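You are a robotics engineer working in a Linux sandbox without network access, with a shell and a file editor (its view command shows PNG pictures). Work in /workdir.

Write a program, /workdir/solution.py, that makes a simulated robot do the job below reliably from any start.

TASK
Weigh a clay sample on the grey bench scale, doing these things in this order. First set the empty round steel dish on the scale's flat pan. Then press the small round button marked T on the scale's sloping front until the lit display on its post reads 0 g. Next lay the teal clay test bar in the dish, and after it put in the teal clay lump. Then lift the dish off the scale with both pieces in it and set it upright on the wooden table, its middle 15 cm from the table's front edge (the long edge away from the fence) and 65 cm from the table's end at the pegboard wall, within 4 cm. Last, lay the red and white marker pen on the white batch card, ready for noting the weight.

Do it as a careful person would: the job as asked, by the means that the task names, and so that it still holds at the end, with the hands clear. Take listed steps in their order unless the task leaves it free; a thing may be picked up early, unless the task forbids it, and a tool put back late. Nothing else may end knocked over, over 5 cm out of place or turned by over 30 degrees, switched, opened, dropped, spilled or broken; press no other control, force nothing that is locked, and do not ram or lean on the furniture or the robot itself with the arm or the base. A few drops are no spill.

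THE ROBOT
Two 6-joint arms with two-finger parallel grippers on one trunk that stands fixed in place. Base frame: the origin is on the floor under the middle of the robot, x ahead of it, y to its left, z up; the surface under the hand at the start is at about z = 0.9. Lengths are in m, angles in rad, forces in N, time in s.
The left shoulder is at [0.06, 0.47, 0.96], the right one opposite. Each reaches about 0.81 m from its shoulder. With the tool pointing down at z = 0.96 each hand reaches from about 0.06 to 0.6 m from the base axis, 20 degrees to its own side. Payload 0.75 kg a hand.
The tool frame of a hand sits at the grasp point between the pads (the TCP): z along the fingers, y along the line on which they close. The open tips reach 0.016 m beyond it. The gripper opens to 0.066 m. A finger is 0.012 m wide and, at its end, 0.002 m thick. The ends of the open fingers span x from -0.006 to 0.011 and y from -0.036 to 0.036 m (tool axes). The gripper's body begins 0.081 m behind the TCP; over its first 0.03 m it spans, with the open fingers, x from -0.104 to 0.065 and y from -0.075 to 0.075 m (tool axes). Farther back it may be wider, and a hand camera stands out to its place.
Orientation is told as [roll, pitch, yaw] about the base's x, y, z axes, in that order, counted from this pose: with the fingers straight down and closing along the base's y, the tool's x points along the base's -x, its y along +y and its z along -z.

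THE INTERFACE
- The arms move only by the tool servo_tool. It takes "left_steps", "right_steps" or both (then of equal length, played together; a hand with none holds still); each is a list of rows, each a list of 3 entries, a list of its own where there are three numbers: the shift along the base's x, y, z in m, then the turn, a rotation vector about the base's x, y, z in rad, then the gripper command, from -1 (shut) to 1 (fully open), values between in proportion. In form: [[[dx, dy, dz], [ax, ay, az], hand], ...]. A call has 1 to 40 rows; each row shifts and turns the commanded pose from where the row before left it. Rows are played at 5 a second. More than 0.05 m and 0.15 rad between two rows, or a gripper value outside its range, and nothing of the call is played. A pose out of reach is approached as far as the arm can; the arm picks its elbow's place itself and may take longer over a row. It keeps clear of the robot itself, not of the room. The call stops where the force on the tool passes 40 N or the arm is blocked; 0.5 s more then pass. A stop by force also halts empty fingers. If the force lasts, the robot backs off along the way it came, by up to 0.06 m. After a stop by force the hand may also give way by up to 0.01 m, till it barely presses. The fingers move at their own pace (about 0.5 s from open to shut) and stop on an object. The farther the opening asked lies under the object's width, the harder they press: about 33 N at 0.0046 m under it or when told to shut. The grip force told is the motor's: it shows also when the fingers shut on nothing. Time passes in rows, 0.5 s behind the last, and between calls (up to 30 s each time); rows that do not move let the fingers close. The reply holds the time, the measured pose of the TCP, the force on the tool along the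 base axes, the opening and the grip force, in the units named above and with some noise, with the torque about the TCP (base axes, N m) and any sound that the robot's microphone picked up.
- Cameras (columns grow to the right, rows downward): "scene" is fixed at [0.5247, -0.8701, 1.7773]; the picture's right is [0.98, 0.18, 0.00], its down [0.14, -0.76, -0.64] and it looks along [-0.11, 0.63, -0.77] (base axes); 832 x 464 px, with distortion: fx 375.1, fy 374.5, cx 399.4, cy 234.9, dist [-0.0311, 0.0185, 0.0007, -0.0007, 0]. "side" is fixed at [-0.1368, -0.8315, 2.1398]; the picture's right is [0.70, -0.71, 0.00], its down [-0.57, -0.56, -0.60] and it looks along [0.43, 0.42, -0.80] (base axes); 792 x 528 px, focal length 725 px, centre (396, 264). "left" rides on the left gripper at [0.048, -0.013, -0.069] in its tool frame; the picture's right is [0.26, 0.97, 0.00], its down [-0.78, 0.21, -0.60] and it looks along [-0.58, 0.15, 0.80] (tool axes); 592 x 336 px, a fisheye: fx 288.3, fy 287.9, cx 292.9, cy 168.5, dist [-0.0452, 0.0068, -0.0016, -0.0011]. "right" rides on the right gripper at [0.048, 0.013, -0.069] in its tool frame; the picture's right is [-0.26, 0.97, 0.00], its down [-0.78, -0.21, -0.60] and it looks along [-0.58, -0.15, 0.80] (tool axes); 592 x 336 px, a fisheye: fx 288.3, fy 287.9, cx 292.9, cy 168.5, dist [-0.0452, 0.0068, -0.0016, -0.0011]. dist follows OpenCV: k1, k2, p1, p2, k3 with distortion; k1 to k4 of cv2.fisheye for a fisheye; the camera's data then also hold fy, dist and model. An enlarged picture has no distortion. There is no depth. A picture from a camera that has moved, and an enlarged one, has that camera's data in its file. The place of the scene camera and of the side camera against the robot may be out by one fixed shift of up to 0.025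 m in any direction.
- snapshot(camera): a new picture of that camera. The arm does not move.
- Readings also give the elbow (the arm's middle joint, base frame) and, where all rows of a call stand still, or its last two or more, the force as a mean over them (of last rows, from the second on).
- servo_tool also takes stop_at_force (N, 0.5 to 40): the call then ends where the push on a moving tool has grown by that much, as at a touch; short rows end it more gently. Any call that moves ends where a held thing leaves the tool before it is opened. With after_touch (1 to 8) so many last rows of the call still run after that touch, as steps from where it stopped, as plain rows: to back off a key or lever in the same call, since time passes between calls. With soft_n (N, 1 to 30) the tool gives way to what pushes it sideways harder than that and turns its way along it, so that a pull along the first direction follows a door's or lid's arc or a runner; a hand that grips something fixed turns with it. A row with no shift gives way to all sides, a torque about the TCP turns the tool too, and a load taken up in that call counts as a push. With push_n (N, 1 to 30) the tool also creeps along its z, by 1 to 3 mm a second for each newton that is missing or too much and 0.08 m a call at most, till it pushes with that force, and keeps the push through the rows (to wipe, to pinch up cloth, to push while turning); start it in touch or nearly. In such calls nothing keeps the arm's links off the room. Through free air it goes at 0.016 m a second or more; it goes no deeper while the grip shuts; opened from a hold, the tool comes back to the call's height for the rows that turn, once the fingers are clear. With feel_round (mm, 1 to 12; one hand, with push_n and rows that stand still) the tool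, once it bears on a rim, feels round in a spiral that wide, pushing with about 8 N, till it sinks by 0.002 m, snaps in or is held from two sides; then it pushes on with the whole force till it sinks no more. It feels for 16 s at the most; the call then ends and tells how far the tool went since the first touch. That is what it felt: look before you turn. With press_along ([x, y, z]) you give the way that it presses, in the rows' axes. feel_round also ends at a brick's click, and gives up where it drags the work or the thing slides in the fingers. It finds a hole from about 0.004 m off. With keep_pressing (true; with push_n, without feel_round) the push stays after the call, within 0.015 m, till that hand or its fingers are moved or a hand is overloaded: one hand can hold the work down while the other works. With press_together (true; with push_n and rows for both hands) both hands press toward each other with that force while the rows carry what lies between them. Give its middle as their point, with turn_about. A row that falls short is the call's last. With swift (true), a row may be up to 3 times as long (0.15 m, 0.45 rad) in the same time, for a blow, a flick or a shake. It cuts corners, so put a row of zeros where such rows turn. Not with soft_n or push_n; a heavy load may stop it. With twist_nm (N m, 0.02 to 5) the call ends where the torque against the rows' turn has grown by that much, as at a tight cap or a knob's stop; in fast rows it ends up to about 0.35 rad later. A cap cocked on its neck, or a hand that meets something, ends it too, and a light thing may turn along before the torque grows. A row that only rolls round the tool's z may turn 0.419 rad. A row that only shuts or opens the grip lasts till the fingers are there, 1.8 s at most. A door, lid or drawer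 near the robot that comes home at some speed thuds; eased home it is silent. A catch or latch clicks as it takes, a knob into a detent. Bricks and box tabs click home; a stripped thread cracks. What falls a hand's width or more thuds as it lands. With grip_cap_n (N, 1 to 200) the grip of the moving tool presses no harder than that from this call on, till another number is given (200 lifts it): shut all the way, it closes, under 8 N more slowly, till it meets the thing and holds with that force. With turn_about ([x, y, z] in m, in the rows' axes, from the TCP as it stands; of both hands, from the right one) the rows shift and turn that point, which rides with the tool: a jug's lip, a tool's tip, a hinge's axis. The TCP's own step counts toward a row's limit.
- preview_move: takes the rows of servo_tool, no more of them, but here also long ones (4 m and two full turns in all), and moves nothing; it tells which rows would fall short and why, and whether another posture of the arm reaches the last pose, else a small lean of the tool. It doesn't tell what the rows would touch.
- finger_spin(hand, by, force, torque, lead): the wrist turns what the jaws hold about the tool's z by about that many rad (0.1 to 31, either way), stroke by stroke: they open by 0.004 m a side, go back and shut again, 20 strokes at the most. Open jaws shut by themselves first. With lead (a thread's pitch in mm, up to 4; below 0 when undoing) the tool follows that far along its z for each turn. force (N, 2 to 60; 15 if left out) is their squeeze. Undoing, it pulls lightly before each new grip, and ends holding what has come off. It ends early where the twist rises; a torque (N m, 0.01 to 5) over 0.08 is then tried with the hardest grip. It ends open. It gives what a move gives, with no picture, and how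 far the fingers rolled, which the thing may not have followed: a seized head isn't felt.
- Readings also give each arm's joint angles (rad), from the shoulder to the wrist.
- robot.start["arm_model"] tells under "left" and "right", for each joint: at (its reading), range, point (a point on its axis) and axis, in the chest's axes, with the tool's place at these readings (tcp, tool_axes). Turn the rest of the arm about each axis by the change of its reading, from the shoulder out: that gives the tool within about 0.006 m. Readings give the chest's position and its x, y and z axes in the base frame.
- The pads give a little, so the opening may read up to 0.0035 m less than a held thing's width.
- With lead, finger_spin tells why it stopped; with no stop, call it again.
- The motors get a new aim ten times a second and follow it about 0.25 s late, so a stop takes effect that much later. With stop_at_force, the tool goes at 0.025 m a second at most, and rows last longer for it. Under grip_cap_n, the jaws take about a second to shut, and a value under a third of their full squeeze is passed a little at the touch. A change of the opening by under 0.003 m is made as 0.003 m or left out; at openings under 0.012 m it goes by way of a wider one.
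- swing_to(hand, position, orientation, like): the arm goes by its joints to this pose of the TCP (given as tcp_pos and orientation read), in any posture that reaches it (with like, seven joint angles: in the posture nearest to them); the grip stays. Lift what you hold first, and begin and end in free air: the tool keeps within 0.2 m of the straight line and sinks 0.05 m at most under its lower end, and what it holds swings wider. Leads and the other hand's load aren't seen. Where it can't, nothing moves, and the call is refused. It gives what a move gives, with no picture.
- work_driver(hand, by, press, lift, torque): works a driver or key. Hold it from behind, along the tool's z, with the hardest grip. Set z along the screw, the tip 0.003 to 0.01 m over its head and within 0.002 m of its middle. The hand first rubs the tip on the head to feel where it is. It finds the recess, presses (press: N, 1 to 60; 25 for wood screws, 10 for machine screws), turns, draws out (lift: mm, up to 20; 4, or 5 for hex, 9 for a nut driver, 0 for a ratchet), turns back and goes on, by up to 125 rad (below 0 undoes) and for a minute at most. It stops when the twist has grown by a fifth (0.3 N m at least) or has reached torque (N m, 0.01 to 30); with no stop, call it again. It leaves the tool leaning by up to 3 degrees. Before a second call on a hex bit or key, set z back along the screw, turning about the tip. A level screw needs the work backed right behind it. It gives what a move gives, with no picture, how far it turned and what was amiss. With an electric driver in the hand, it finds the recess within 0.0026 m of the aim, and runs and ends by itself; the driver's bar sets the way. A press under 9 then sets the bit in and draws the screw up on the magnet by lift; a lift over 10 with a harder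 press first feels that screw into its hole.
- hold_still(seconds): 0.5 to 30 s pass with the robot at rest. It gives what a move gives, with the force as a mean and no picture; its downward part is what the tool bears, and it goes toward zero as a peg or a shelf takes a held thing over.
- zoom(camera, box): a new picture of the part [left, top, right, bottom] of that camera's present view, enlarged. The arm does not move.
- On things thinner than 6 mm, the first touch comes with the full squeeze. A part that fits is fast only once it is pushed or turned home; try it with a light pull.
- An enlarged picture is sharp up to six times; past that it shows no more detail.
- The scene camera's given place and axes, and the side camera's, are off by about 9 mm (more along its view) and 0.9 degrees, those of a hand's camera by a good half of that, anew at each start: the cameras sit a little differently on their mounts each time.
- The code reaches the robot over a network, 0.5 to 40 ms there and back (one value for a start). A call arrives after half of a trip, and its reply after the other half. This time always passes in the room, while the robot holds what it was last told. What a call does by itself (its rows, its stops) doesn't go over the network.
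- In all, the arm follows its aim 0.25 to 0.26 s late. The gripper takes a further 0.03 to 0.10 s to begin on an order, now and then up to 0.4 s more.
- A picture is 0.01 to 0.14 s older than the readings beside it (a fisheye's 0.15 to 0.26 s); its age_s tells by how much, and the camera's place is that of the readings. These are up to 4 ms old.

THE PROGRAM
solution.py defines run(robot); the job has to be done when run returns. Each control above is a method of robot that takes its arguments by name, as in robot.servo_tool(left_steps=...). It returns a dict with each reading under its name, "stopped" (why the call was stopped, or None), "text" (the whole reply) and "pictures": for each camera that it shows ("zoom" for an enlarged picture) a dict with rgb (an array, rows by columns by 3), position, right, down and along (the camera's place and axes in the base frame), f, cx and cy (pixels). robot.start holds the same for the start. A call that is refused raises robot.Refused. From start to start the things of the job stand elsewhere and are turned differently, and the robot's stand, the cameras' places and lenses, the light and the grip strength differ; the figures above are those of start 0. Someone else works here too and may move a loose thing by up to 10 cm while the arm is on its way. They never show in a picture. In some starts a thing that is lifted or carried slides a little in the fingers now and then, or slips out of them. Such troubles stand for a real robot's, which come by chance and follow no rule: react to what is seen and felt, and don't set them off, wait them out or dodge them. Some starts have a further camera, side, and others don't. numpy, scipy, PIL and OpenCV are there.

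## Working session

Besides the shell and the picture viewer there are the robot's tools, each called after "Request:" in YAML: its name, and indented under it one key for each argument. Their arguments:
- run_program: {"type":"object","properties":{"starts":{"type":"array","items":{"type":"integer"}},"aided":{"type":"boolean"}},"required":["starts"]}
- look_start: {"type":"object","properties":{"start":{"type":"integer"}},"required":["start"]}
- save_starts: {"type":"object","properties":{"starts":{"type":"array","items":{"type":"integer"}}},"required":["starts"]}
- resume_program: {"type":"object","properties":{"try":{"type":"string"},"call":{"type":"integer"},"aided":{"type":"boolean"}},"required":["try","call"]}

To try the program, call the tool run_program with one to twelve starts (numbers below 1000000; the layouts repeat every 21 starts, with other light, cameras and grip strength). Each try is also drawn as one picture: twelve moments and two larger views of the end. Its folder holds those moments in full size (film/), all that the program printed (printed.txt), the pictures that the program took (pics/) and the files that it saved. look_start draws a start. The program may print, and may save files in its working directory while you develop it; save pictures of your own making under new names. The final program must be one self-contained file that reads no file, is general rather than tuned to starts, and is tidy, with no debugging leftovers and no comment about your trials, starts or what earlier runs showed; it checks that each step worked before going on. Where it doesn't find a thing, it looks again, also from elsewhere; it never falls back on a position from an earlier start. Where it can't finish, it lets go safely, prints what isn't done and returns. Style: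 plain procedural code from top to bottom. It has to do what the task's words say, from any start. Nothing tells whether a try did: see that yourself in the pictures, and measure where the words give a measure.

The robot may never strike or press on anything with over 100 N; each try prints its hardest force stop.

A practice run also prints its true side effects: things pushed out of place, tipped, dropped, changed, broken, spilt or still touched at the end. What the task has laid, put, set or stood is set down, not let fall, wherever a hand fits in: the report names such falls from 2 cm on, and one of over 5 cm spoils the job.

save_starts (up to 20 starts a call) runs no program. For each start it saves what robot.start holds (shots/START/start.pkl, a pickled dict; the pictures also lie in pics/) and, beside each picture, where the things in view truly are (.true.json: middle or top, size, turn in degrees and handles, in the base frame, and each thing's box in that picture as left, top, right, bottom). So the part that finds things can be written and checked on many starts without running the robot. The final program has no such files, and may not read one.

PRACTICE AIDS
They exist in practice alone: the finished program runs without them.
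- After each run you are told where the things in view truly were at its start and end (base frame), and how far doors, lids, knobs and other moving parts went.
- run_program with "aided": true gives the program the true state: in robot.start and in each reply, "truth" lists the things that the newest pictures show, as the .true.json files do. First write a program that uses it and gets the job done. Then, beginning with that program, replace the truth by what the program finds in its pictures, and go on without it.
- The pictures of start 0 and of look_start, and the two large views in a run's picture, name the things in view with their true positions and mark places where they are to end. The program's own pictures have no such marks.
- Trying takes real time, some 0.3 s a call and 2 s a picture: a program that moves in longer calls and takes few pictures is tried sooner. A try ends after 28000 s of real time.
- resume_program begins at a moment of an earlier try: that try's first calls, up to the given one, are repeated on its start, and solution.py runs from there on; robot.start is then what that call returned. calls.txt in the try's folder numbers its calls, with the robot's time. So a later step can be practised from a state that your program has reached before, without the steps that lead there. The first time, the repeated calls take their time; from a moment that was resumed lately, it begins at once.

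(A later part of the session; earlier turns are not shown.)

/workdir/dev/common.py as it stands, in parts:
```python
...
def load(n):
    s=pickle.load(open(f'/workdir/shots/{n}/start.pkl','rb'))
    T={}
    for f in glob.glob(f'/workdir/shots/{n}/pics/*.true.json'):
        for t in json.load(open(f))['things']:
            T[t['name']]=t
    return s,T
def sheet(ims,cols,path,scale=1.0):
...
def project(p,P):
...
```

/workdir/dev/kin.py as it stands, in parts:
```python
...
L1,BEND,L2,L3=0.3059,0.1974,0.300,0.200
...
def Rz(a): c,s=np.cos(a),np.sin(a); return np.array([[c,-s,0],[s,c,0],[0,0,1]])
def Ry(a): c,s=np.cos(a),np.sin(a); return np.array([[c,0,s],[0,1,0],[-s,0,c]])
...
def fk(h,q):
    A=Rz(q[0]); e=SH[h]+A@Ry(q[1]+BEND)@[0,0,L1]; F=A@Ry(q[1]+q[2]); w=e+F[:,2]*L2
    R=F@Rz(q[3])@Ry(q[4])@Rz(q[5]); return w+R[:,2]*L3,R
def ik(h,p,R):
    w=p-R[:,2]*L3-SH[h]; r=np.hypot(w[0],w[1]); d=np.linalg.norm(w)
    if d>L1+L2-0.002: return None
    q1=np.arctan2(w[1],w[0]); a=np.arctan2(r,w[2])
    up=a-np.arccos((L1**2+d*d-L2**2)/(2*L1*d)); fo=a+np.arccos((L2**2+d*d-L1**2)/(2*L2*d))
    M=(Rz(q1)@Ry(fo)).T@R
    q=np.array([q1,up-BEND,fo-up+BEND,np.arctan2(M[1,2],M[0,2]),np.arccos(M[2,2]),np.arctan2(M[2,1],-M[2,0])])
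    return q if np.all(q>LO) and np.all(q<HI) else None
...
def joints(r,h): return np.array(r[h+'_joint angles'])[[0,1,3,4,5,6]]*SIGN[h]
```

View /workdir/view/a.png

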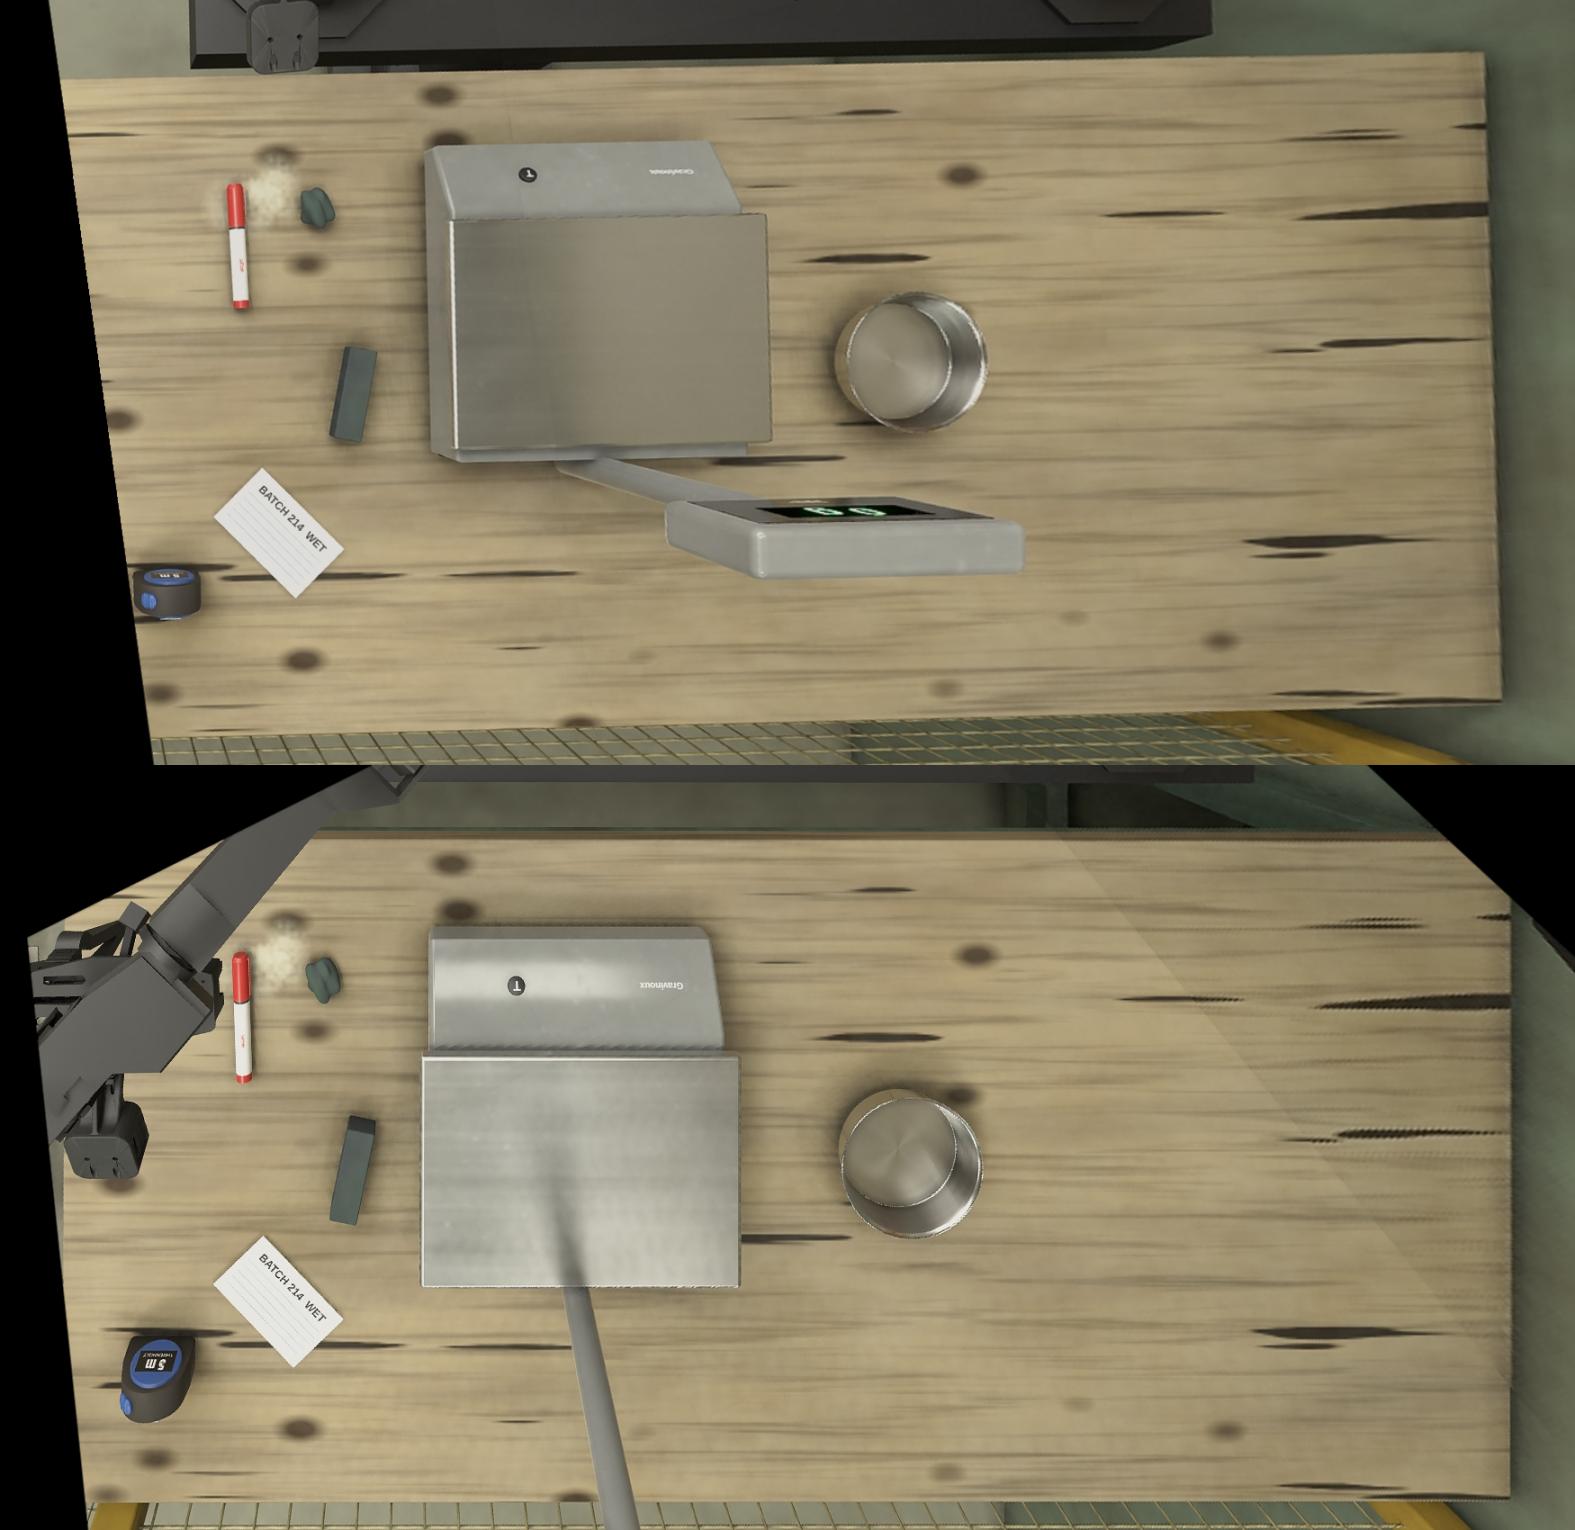

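```bash
cd /workdir/dev; cat > reg.py <<'E'
import numpy as np, cv2
from scipy.spatial.transform import Rotation as Rot
from scipy.ndimage import map_coordinates
from common import project
def axes(p): return np.stack([p['right'],p['down'],p['along']],1)
def posed(p,pos,R): return dict(p,position=pos,right=R[:,0],down=R[:,1],along=R[:,2])
def nudge(p,d): return posed(p,p['position']+d[:3],Rot.from_rotvec(d[3:]).as_matrix()@axes(p))
RES=0.002; X0,Y0,NX,NY=0.1,-1.1,500,1100
GX,GY=np.meshgrid(X0+RES*np.arange(NX),Y0+RES*np.arange(NY),indexing='ij')
def top(p,z=0.9,ss=2):
    X,Y=np.meshgrid(X0+RES*((np.arange(NX*ss)+.5)/ss-.5),Y0+RES*((np.arange(NY*ss)+.5)/ss-.5),indexing='ij')
    P=np.stack([X,Y,np.full_like(X,z)],-1); uv=(project(p,P)-0.5).astype(np.float32)
    uv[(P-p['position'])@p['along']<0.01]=-10
    im=cv2.remap(p['rgb'].astype(np.float32),uv[...,0],uv[...,1],cv2.INTER_LINEAR)
    return cv2.resize(im,(NY,NX),interpolation=cv2.INTER_AREA)
def chroma(im):
    l=np.log(im+6); return np.stack([l[...,0]-l[...,2],l[...,0]+l[...,2]-2*l[...,1]],-1)
def wood(im,near):
    c=chroma(cv2.GaussianBlur(im,(0,0),1.0)); v=im.mean(2)
    cand=(v>70)&(c[...,0]>0.15)&near
    ref=np.median(c[cand],0); rv=np.median(v[cand])
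    m=(abs(c[...,0]-ref[0])<0.14)&(abs(c[...,1]-ref[1])<0.09)&(v>0.45*rv)
    m=cv2.morphologyEx(m.astype(np.uint8),cv2.MORPH_OPEN,np.ones((3,3)))
    m=cv2.morphologyEx(m,cv2.MORPH_CLOSE,cv2.getStructuringElement(cv2.MORPH_ELLIPSE,(15,15)))
    return cv2.erode(m,np.ones((5,5)))>0
def grain(im,m,s1=1.0,s2=6.0):
    l=np.log(im.mean(2)+6); w=m.astype(np.float32)
    B=lambda a,s: cv2.GaussianBlur(a*w,(0,0),s)/(cv2.GaussianBlur(w,(0,0),s)+1e-4)
    f=B(l,s1)-B(l,s2)
    return f/np.sqrt(B(f*f,12)+0.01**2)*w
def look(M,P):
    a=((P[...,1]-Y0)/RES).astype(np.float32); b=((P[...,0]-X0)/RES).astype(np.float32)
    return cv2.remap(M,np.atleast_2d(a),np.atleast_2d(b),cv2.INTER_LINEAR).reshape(a.shape+M.shape[2:])
def hit(o,d,z=0.9): return o+d*((z-o[...,2:])/np.minimum(d[...,2:],-0.02))
def register(p,maps,valid,far=0.5,sig=np.array([.012,.012,.012,.05,.05,.05])):
    im=top(p); o=p['position']; h=o[2]-0.9
    near=(np.hypot(GX-o[0],GY-o[1])<min(far,3*h))
    m=wood(im,near)&near&(cv2.dilate(valid.astype(np.uint8),np.ones((31,31)))>0)
    idx=np.argwhere(m)
    if len(idx)<1500: return None
    idx=idx[np.random.default_rng(0).permutation(len(idx))[:12000]]
    D=np.stack([X0+RES*idx[:,0],Y0+RES*idx[:,1],np.full(len(idx),0.9)],1)-o
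    fs=[grain(im,m,*s)[idx[:,0],idx[:,1]] for s in SCALES]
    g=np.radians(np.arange(-7.5,7.6,1.25)); H=np.stack(np.meshgrid(g,g,g),-1).reshape(-1,3)
    Rs=Rot.from_rotvec(H).as_matrix().astype(np.float32)
    P=hit(o.astype(np.float32),np.einsum('hij,nj->hni',Rs,D[:1500].astype(np.float32),optimize=True))
    V=look(maps[0][...,0].copy(),P); sc=V@fs[0][:1500]/1500
    res=[]
    for k in np.argsort(-sc)[:10]:
        d=np.r_[0,0,0,H[k]]
        d,c,_=refine(o,D[:3000],fs[0][:3000],maps[0],d,sig,8)
        d,c,_=refine(o,D[:3000],fs[1][:3000],maps[1],d,sig,8)
        res.append((c,d))
    res.sort(key=lambda r:-r[0])
    d,c,A=refine(o,D,fs[1],maps[1],res[0][1],sig,20)
    return d,c,A,len(np.argwhere(m)),D
SCALES=[(2.0,10.0),(0.9,5.0)]
def refine(o,D,f,M,d,sig,n):
    for _ in range(n):
        r=D@Rot.from_rotvec(d[3:]).as_matrix().T; t=(0.9-o[2]-d[2])/np.minimum(r[:,2],-0.02); P=o+d[:3]+r*t[:,None]
        v=look(M,P); ok=v[:,3]>0.99
        if ok.sum()<200: return d,0,None
        e=f-v[:,0]; w=ok/(1+(e/0.7)**2)
        g=np.c_[v[:,1],v[:,2],-(v[:,1]*r[:,0]+v[:,2]*r[:,1])/r[:,2]]
        J=np.c_[g,np.cross(r*t[:,None],g)]
        k=0.1*3000/len(D)
        A=(J.T*w)@J*k
        d=d+np.linalg.solve(A+np.diag(1/sig**2),(J.T*w)@e*k*1.5-d/sig**2)
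    return d,(f[ok]@v[ok,0])/np.sqrt((f[ok]@f[ok])*(v[ok,0]@v[ok,0])+1e-9),A
def make_maps(im,m):
    out=[]
    for s in SCALES:
        f=grain(im,m,*s); gx,gy=np.gradient(f,RES)
        out.append(np.dstack([f,gx,gy,cv2.erode(m.astype(np.uint8),np.ones((3,3)))]).astype(np.float32))
    return out
E
cat > t6.py <<'E'
from common import *
from reg import *
from kin import *
import time
log=pickle.load(open('/workdir/runs/004_start2/out.pkl','rb'))
cam='scene'
p=[l[1]['pictures'][cam] for l in log if l[0]==cam][0]
im=top(p); m=wood(im,(GX>0.35)&(GX<0.9)&(abs(GY)<0.6))&(GX>0.22)&(GX<0.95)
maps=make_maps(im,m)
sheet([np.clip(maps[1][...,0]*50+128,0,255).astype(np.uint8),np.clip(maps[0][...,0]*50+128,0,255).astype(np.uint8)],1,'/workdir/view/a.png')
out=[]
for l in log:
    if l[0] in('left','right'):
        q=l[1]['pictures'][l[0]]; t=time.time()
        r=register(q,maps,m,sig=np.array([.025,.025,.02,.06,.06,.06]))
        if r is None: print(l[0],'none'); continue
        d,c,A,n,D=r
        print(l[0],np.round(q['position'],2),'%.2f'%c,n,np.round(d[:3]*1000,1),np.round(np.degrees(d[3:]),1),'%.1fs'%(time.time()-t))
        out.append((l,d,c,A,D))
pickle.dump(out,open('reg2.pkl','wb'))
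E
python3 t6.py
```

```text
right [ 0.31 -0.61  1.23] 0.92 34675 [ 13.8 -15.7   7.9] [ 2.4 -0.2  4.3] 0.5s
right [ 0.41 -0.65  1.12] 0.86 20442 [ 15.6 -16.1   8.6] [ 2.5 -0.1  3.8] 0.5s
right [ 0.41 -0.52  1.16] 0.89 22899 [16.  -6.8  5.5] [1.2 1.7 3.7] 0.7s
right [ 0.51 -0.5   1.14] 0.93 30365 [12.4 -8.4  7.4] [0.8 0.7 3.5] 0.5s
right [ 0.34 -0.56  1.12] 0.92 11223 [ 17.6 -10.5   3.2] [1.4 2.1 2.7] 0.5s
right [ 0.54 -0.52  1.16] 0.96 27115 [ 12.1 -10.7   7.7] [1.1 1.2 4.1] 0.5s
right [ 0.37 -0.63  1.15] 0.93 18022 [ 18.1 -11.5   9.9] [ 2.2 -0.   3.8] 0.7s
right [ 0.31 -0.54  1.13] 0.86 31948 [ 13.3 -16.5  -1. ] [ 0.8 -0.9  3.3] 0.5s
right [ 0.35 -0.55  1.12] 0.89 24468 [ 13.7 -23.3   0.5] [1.4 0.1 3.8] 0.5s
right [ 0.35 -0.64  1.17] 0.93 29576 [ 14.8 -16.8   7.3] [ 2.5 -0.3  4. ] 0.5s
right [ 0.28 -0.62  1.1 ] 0.89 23421 [ 14.4 -14.9   4.1] [ 1.2 -0.2  3.2] 0.6s
right [ 0.56 -0.53  1.1 ] 0.93 29902 [ 10.8 -12.2   4.3] [1.  1.1 3.4] 0.5s
right [ 0.52 -0.66  1.14] 0.90 16325 [ 12.4 -12.8   5.3] [1.5 0.7 4.6] 0.5s
right [ 0.32 -0.52  1.11] 0.86 28555 [ 13.  -11.5   7.8] [1.9 0.9 3.2] 0.6s
right [ 0.48 -0.7   1.1 ] 0.89 30583 [ 18.6 -22.6   3.4] [2.2 0.1 4.3] 0.5s
right [ 0.38 -0.55  1.11] 0.88 23553 [16.2 -9.7  9.1] [1.8 0.5 3.4] 0.5s
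right [ 0.34 -0.67  1.14] 0.93 14233 [13.8 -9.1  3.4] [1.2 0.4 2.9] 0.5s
right [ 0.4  -0.61  1.05] 0.93 16081 [ 12.3 -17.7   0.8] [0.8 1.  2.2] 0.6s
right [ 0.42 -0.63  1.09] 0.85 17382 [ 14.2 -12.2   6.4] [1.8 0.3 3.2] 0.5s
right [ 0.31 -0.51  1.11] 0.87 29174 [ 10.7 -12.5   3.9] [0.9 1.4 2.7] 0.5s
right [ 0.29 -0.66  1.13] 0.95 16232 [ 16.2 -11.5   7.1] [ 1.3 -0.3  3.4] 0.5s
right [ 0.33 -0.51  1.16] 0.91 23522 [16.6 -9.2  9.3] [2.4 1.  3.8] 0.6s
left [0.31 0.17 1.23] 0.86 60988 [ -7.7 -25.4  -3.4] [ 1.8 -0.5  2. ] 0.5s
left [0.34 0.17 1.1 ] 0.63 34875 [ 2.8 -2.7 -2.2] [ 1.2 -1.4  1.6] 0.5s
left [0.3  0.15 1.1 ] 0.80 47521 [ -6.  -25.   -3.4] [ 1.8 -0.5  1.2] 0.5s
left [0.39 0.07 1.16] 0.84 58148 [  0.4 -27.1  -1.9] [ 1.1 -0.4  1.3] 0.5s
left [0.48 0.17 1.11] 0.91 53073 [ -2.5 -26.7  -2.5] [1.5 0.1 2. ] 0.6s
left [0.39 0.12 1.13] 0.89 49363 [  2.4 -28.1  -2.3] [ 1.1 -0.5  1.4] 0.5s
left [0.33 0.12 1.11] 0.85 50362 [  0.5 -28.2  -2.9] [ 1.2 -0.6  1.2] 0.5s
left [0.55 0.26 1.07] 0.84 36446 [-6.2 -8.4 -2.9] [ 1.9 -0.8  1.8] 0.5s
left [0.38 0.23 1.12] 0.79 52776 [ -8.5 -14.2  -3.5] [ 2.  -0.6  1.4] 0.5s
left [0.28 0.12 1.1 ] 0.63 30385 [ -5.8 -22.9  -1.2] [1.3 0.1 0.2] 0.5s
left [0.42 0.25 1.16] 0.72 44157 [-3.5 -8.2 -0.7] [ 2.1 -1.   1.8] 0.5s
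left [0.34 0.17 1.11] 0.74 48474 [ -7.5 -13.7  -4.2] [ 2.  -0.8  1.4] 0.5s
left [0.34 0.21 1.1 ] 0.82 53612 [ -4.7 -26.2  -3.9] [ 1.4 -0.2  1.1] 0.6s
left [0.34 0.15 1.13] 0.86 53033 [ -0.9 -28.4  -2.1] [ 1.2 -0.3  1.1] 0.5s
left [0.33 0.22 1.12] 0.76 44984 [ -7.1 -13.6  -2.1] [ 2.1 -0.9  1.6] 0.5s
left [0.42 0.2  1.14] 0.66 41553 [ 1.8 -8.4  0.1] [ 1.7 -1.3  1.8] 0.5s
left [0.57 0.29 1.1 ] 0.88 38002 [-7.6 -7.7 -1.3] [ 1.8 -0.8  2. ] 0.7s
left [0.36 0.14 1.12] 0.86 54631 [ -1.9 -27.6  -2.9] [ 1.5 -0.3  1.3] 0.6s
left [0.48 0.17 1.12] 0.88 61238 [ -2.9 -25.3  -3. ] [ 1.4 -0.   1.7] 0.5s
left [0.44 0.14 1.16] 0.87 58581 [ -3.4 -24.8  -2.4] [1.5 0.2 1.4] 0.7s
left [0.29 0.1  1.17] 0.80 47618 [ -0.8 -28.8  -1.5] [ 1.  -0.5  0.9] 0.5s
left [0.37 0.2  1.14] 0.79 54771 [ -8.5 -15.7  -2.3] [ 2.1 -0.6  1.5] 0.5s
```

View /workdir/view/a.png

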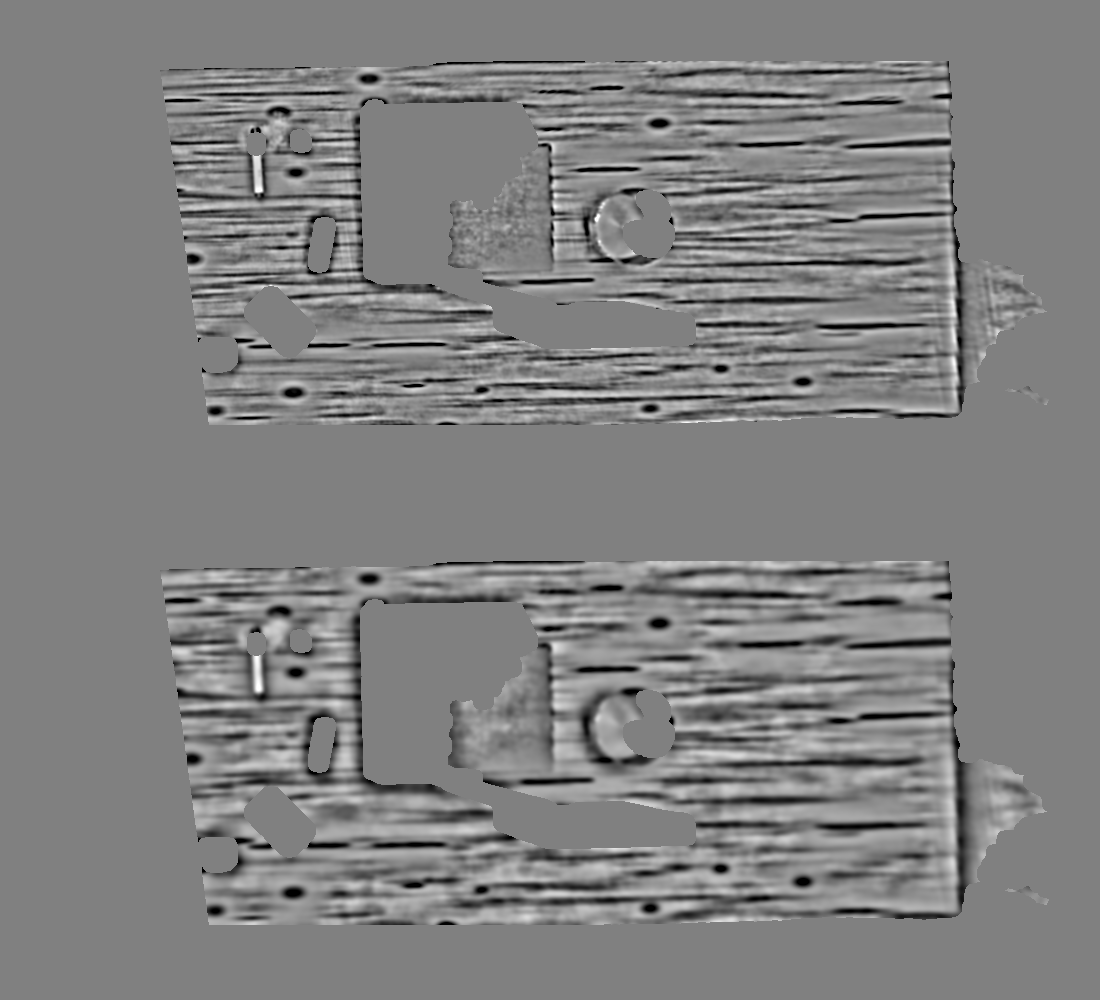

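```bash
cd /workdir/dev; cat > t7.py <<'E'
from common import *
from reg import *
from kin import *
import time,sys
from scipy.optimize import least_squares
log=pickle.load(open(sys.argv[1],'rb'))
cam=sys.argv[2]
p0=[l[1]['pictures'][cam] for l in log if l[0]==cam][0]
obs=[l for l in log if l[0] in('left','right')]
def torque(h,q):
    def U(q):
        A=Rz(q[0]); e=A@Ry(q[1]+BEND)@[0,0,L1]; F=A@Ry(q[1]+q[2]); R=F@Rz(q[3])@Ry(q[4])@Rz(q[5]); w=e+F[:,2]*L2
        return 9.81*(0.97*e[2]*0.7+0.3*(e[2]+F[2,2]*.1)+0.41*(e[2]+F[2,2]*.25)+0.12*(w[2]+R[2,2]*.05)+0.6*(w[2]+R[2]@[-0.015,0,0.09]))
    return np.array([-(U(q+1e-5*np.eye(6)[i])-U(q))/1e-5 for i in range(6)])
def model(l,x,use):
    h=l[0]; k=6+(18 if h=='left' else 0); q=joints(l[5],h); pic=l[1]['pictures'][h]
    a,A=fk(h,q); b,B=fk(h,q+x[k:k+6]+use*x[k+12:k+18]*torque(h,q))
    pos=b+B@(A.T@(pic['position']-a)+x[k+6:k+9]); R=B@Rot.from_rotvec(x[k+9:k+12]).as_matrix()@A.T@axes(pic)
    return pos,R
x=np.zeros(42)
for it in range(3):
    p=nudge(p0,x[:6]); im=top(p); m=wood(im,(GX>0.35)&(GX<0.9)&(abs(GY)<0.6))&(GX>0.22)&(GX<0.95)&(GY<0.8)
    maps=make_maps(im,m); C=[]
    for l in obs:
        q=posed(l[1]['pictures'][l[0]],*model(l,x,1))
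        r=register(q,maps,m,sig=np.array([.025,.025,.02,.06,.06,.06]))
        if r is None: continue
        d,c,A,n,D=r
        if it==2: print(l[0],np.round(q['position'],2),'%.2f'%c,n,np.round(d[:3]*1000,1),np.round(np.degrees(d[3:]),2),np.round(np.degrees(joints(l[5],l[0])-ik(l[0],l[3],l[4])),1))
        if c<0.8: continue
        D=D[:40]; X=hit(q['position']+d[:3],D@Rot.from_rotvec(d[3:]).as_matrix().T)
        C.append((l,D@axes(q),(X-p['position'])@axes(p)))
    def res(x,use=1):
        p=nudge(p0,x[:6]); r=[]
        for l,Dh,Df in C:
            pos,R=model(l,x,use)
            e=hit(pos,Dh@R.T)-hit(p['position'],Df@axes(p).T); r.append(e[:,:2].ravel()/0.002/3)
        s=np.r_[[.015]*3,[.012]*3,np.tile(np.r_[[.025]*6,[.003]*3,[.006]*3,[.02]*6],2)]
        return np.concatenate(r+[x/s])
    if it==2: print('nosag rms',np.sqrt(np.mean(least_squares(res,x,loss='soft_l1',args=(0,)).fun[:-42]**2))*6)
    s=least_squares(res,x,loss='soft_l1'); x=s.x
    print('n',len(C),'rms',np.sqrt(np.mean(s.fun[:-42]**2))*6,'cam',np.round(x[:3]*1000,1),np.round(np.degrees(x[3:6]),2))
    for k in (6,24): print('  off',np.round(np.degrees(x[k:k+6]),2),'mount',np.round(x[k+6:k+9]*1000,1),np.round(np.degrees(x[k+9:k+12]),2),'sag deg/Nm',np.round(np.degrees(x[k+12:k+18]),2))
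print(torque('right',joints(obs[0][5],'right')))
pickle.dump((x,p0),open('fit.pkl','wb'))
E
time python3 t7.py /workdir/runs/004_start2/out.pkl scene
```

```text
n 35 rms 0.8446287700123427 cam [-22.6   9.9  -4.6] [ 0.25  0.08 -1.36]
  off [-0.91  0.37  0.31  2.51  1.58 -3.06] mount [ 3.4  2.3 -5.5] [ 0.22 -0.3  -0.1 ] sag deg/Nm [-0.   -0.03 -0.18  0.28  0.22 -0.09]
  off [-0.71  0.43 -0.3   1.69  0.36 -0.58] mount [ 8.9 -3.9 -0.7] [-0.3   0.51 -0.01] sag deg/Nm [-0.   -0.02  0.03 -0.25 -0.01 -0.11]
n 36 rms 0.8448926993688288 cam [-21.1   8.7  -6.1] [ 0.37  0.19 -1.37]
  off [-0.87  0.45  0.27  2.55  1.71 -3.11] mount [ 3.9  1.8 -5.2] [ 0.18 -0.38 -0.09] sag deg/Nm [-0.   -0.03 -0.19  0.44  0.18 -0.11]
  off [-0.72  0.08 -0.02  1.75  0.41 -0.62] mount [ 8.4 -4.1  0.1] [-0.32  0.53 -0.01] sag deg/Nm [ 0.   -0.   -0.   -0.07  0.07 -0.1 ]
right [ 0.3  -0.61  1.24] 0.93 35966 [0.5 0.7 1. ] [ 0.02  0.07 -0.06] [-0.3  0.2 -0.1  0.5  0.6 -0.3]
right [ 0.4  -0.65  1.13] 0.88 21974 [ 1.1 -1.3  1. ] [ 0.02  0.17 -0.01] [-0.1 -0.1  0.5  0.5  0.3 -0.4]
right [ 0.41 -0.52  1.16] 0.87 23847 [-1.5  3.6 -0.6] [-0.5  -0.    0.25] [ 0.   1.5 -0.5 -0.5  0.7 -0.2]
right [ 0.5  -0.5   1.15] 0.89 30953 [0.4 1.6 0.5] [-0.01  0.03 -0.12] [-0.1 -0.3  1.2 -0.2 -0.4  0.1]
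right [ 0.34 -0.56  1.13] 0.91 11232 [ 0.1 -0.8 -0.3] [-0.32  0.33  0.06] [ 0.4  1.1 -0.2 -0.6  0.   0.3]
right [ 0.54 -0.52  1.16] 0.95 27817 [ 0.9 -0.7  1.2] [-0.02  0.14 -0.01] [-0.1 -0.1  1.  -0.  -0.3  0. ]
right [ 0.36 -0.63  1.16] 0.93 18717 [ 0.8 -0.4  0.9] [ 0.04  0.14 -0.07] [-0.   1.4 -0.2  0.  -0.4 -0.2]
right [ 0.3  -0.54  1.13] 0.86 30838 [ 0.4 -0.6 -2.5] [ 0.14 -0.25 -0.08] [-0.9  1.2 -0.3  1.   0.9 -1.3]
right [ 0.34 -0.55  1.12] 0.90 24404 [ 0.9 -4.8 -2.3] [ 0.44 -0.13  0.45] [-0.6  0.1 -0.   1.   1.5 -0.8]
right [ 0.34 -0.64  1.17] 0.95 30830 [ 0.7 -0.1  0.8] [ 0.01  0.07 -0.02] [-0.5  0.1  0.2  0.8  0.1 -0.7]
right [ 0.27 -0.62  1.1 ] 0.86 24605 [ 1.1  3.2 -2.2] [-0.33 -0.22 -0.41] [-0.5  1.1 -0.5  0.7  0.8 -0.9]
right [ 0.55 -0.53  1.1 ] 0.90 30009 [0.7 0.8 1.2] [ 0.07  0.22 -0.06] [-0.4  0.2  0.8  0.4 -0.2 -0.6]
right [ 0.51 -0.66  1.14] 0.90 18203 [ 0.1  0.2 -0.1] [0.02 0.15 0.1 ] [-0.2  1.1 -0.5  0.7  0.2 -0. ]
right [ 0.31 -0.51  1.12] 0.85 29183 [0.3 1.3 0.3] [-0.06  0.02 -0.15] [-0.5  1.  -0.2  0.2  0.3 -0.7]
right [ 0.47 -0.71  1.11] 0.89 30535 [ 1.6 -3.5 -1. ] [0.39 0.1  0.42] [-0.2  0.6 -0.2  0.6  1.3 -0.1]
right [ 0.38 -0.55  1.12] 0.89 23993 [-0.3  1.4  0.5] [ 0.03  0.03 -0.04] [-0.1  1.2 -0.3 -0.2  0.1 -0.1]
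right [ 0.33 -0.66  1.14] 0.94 14128 [-0.4  2.9 -0.7] [-0.29 -0.09 -0.31] [-0.4 -0.1  0.4  1.   0.4 -1. ]
right [ 0.39 -0.61  1.05] 0.91 15604 [ 0.5 -0.8  0.3] [0.16 0.04 0.13] [-0.7  0.5 -0.4  2.1  0.9 -2.1]
right [ 0.41 -0.63  1.09] 0.86 18328 [0.3 0.8 0.2] [-0.07 -0.   -0.11] [-0.  -0.3  1.   0.3 -0.3 -0.4]
right [ 0.3  -0.51  1.12] 0.88 29347 [-0.3  0.4  0.4] [-0.07 -0.03 -0.06] [-0.6  0.7 -0.3  0.6  0.1 -1. ]
right [ 0.28 -0.65  1.13] 0.94 16179 [0.4 2.6 0.8] [-0.16  0.09 -0.24] [-0.3 -0.1  0.3  0.4  0.  -0.4]
right [ 0.33 -0.5   1.16] 0.91 23703 [-0.2  1.4  0.6] [ 0.03  0.   -0.07] [ 0.1  0.8 -0.2 -0.5 -0.1 -0.1]
left [0.3  0.16 1.23] 0.86 59618 [-0.3 -0.9 -0.9] [ 0.17 -0.06  0.01] [-0.3  0.3  0.1  0.6 -0.   0.3]
left [0.34 0.18 1.1 ] 0.64 34522 [-1.4  1.8 -0.4] [0.3  0.02 0.23] [ 0.5  2.  -0.5 -1.   0.5  0.4]
left [0.29 0.14 1.1 ] 0.80 46658 [ 0.6 -1.6 -1.2] [ 0.23 -0.01  0.13] [-0.5 -0.1  0.9  0.5 -0.4 -0.1]
left [0.38 0.06 1.16] 0.85 57787 [-0.   1.1 -1. ] [ 0.03 -0.1   0.02] [-0.5  0.6 -0.2  0.7  1.  -0.1]
left [0.47 0.16 1.11] 0.91 52922 [ 0.1 -0.3 -0.1] [-0.04 -0.01  0.05] [-0.5  0.8 -0.4  0.7  0.3 -0.1]
left [0.39 0.11 1.12] 0.89 48662 [-0.7  0.  -0.8] [ 0.06 -0.11  0.11] [-0.3  2.2 -0.5  0.8  0.9 -0.3]
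left [0.32 0.11 1.11] 0.84 49778 [-0.3 -0.4 -1.1] [ 0.08 -0.13  0.08] [-0.1  1.9 -0.4  0.5  0.9 -0.8]
left [0.54 0.26 1.07] 0.83 37725 [-1.2 -1.7 -0.1] [ 0.13 -0.09  0.29] [ 0.   0.2  0.5 -0.9  0.2  0.6]
left [0.37 0.23 1.12] 0.81 52300 [-0.2  0.1 -0.1] [ 0.02 -0.02  0.02] [ 0.2  1.7  0.2  0.  -0.6  0.5]
left [0.26 0.11 1.1 ] 0.63 29425 [ 1.1  1.5 -0.9] [0.04 0.05 0.22] [-0.4  1.6 -0.2  1.4 -0.1 -1.3]
left [0.42 0.26 1.16] 0.76 42888 [-1.  -0.7 -0.1] [0.17 0.   0.14] [ 0.1  0.4  0.  -0.7  0.4 -0.1]
left [0.33 0.18 1.11] 0.75 47515 [-0.7  0.1 -0.3] [ 0.16 -0.04  0.14] [ 0.1  1.6  0.4 -0.2 -0.5  0.4]
left [0.34 0.2  1.1 ] 0.84 53998 [-0.1 -0.3 -0.4] [ 0.02 -0.04  0.01] [-0.6  1.6 -0.2  0.7  0.4 -0.4]
left [0.34 0.14 1.13] 0.85 52659 [-0.2 -0.4 -0.7] [ 0.03 -0.08  0.07] [-0.1  0.2  0.4  0.7  0.3 -0.1]
left [0.32 0.23 1.12] 0.77 44976 [-0.6 -2.4  0.3] [0.18 0.03 0.22] [ 0.2 -0.3  0.8 -0.3 -0.2  0.1]
left [0.42 0.21 1.15] 0.71 40318 [-0.7  0.4 -0.8] [0.11 0.08 0.19] [ 0.1  0.4 -0.1 -0.5  0.4  0.1]
left [0.57 0.3  1.1 ] 0.89 39281 [-1.2 -1.   0.2] [ 0.07 -0.09  0.14] [-0.  -0.1  1.1 -0.9 -0.   0.7]
left [0.35 0.13 1.12] 0.87 54444 [-0.   0.1 -0.7] [ 0.07 -0.05  0.05] [-0.3  2.  -0.3  0.7  0.3 -0.3]
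left [0.47 0.16 1.12] 0.89 61118 [ 0.2 -0.3  0.1] [ 0.02 -0.03  0.03] [-0.6  0.5  0.   0.7  0.2 -0.5]
left [0.44 0.13 1.16] 0.86 58910 [ 0.5  0.1 -0.5] [-0.03 -0.02  0.  ] [-0.3  2.3 -0.1  1.   0.3 -0.7]
left [0.28 0.09 1.17] 0.79 46995 [-0.1  0.8 -1.3] [ 0.06 -0.03 -0.04] [-0.5  2.3 -0.9  1.   1.1 -1. ]
left [0.36 0.2  1.13] 0.81 54248 [-0.2 -1.4  0.2] [0.1  0.02 0.11] [-0.  -0.4  1.3 -0.2 -0.7 -0.2]
nosag rms 0.7958938775836284
n 37 rms 0.7552615498679814 cam [-20.    7.4  -7.6] [ 0.46  0.24 -1.36]
  off [-0.87  0.58  0.19  2.55  1.74 -3.11] mount [ 3.9  1.9 -5.5] [ 0.18 -0.38 -0.09] sag deg/Nm [-0.   -0.03 -0.19  0.27  0.14 -0.08]
  off [-0.74  0.12  0.13  1.79  0.39 -0.67] mount [ 8.  -4.2  0.1] [-0.32  0.56 -0.01] sag deg/Nm [ 0.   -0.01 -0.03 -0.08  0.02 -0.1 ]
[-0.00000000e+00  4.38333861e+00  3.30384545e+00 -4.22998343e-02
  7.16480158e-02  1.16154641e-03]
real	1m28.157s
user	1m45.177s
sys	0m12.449s
```

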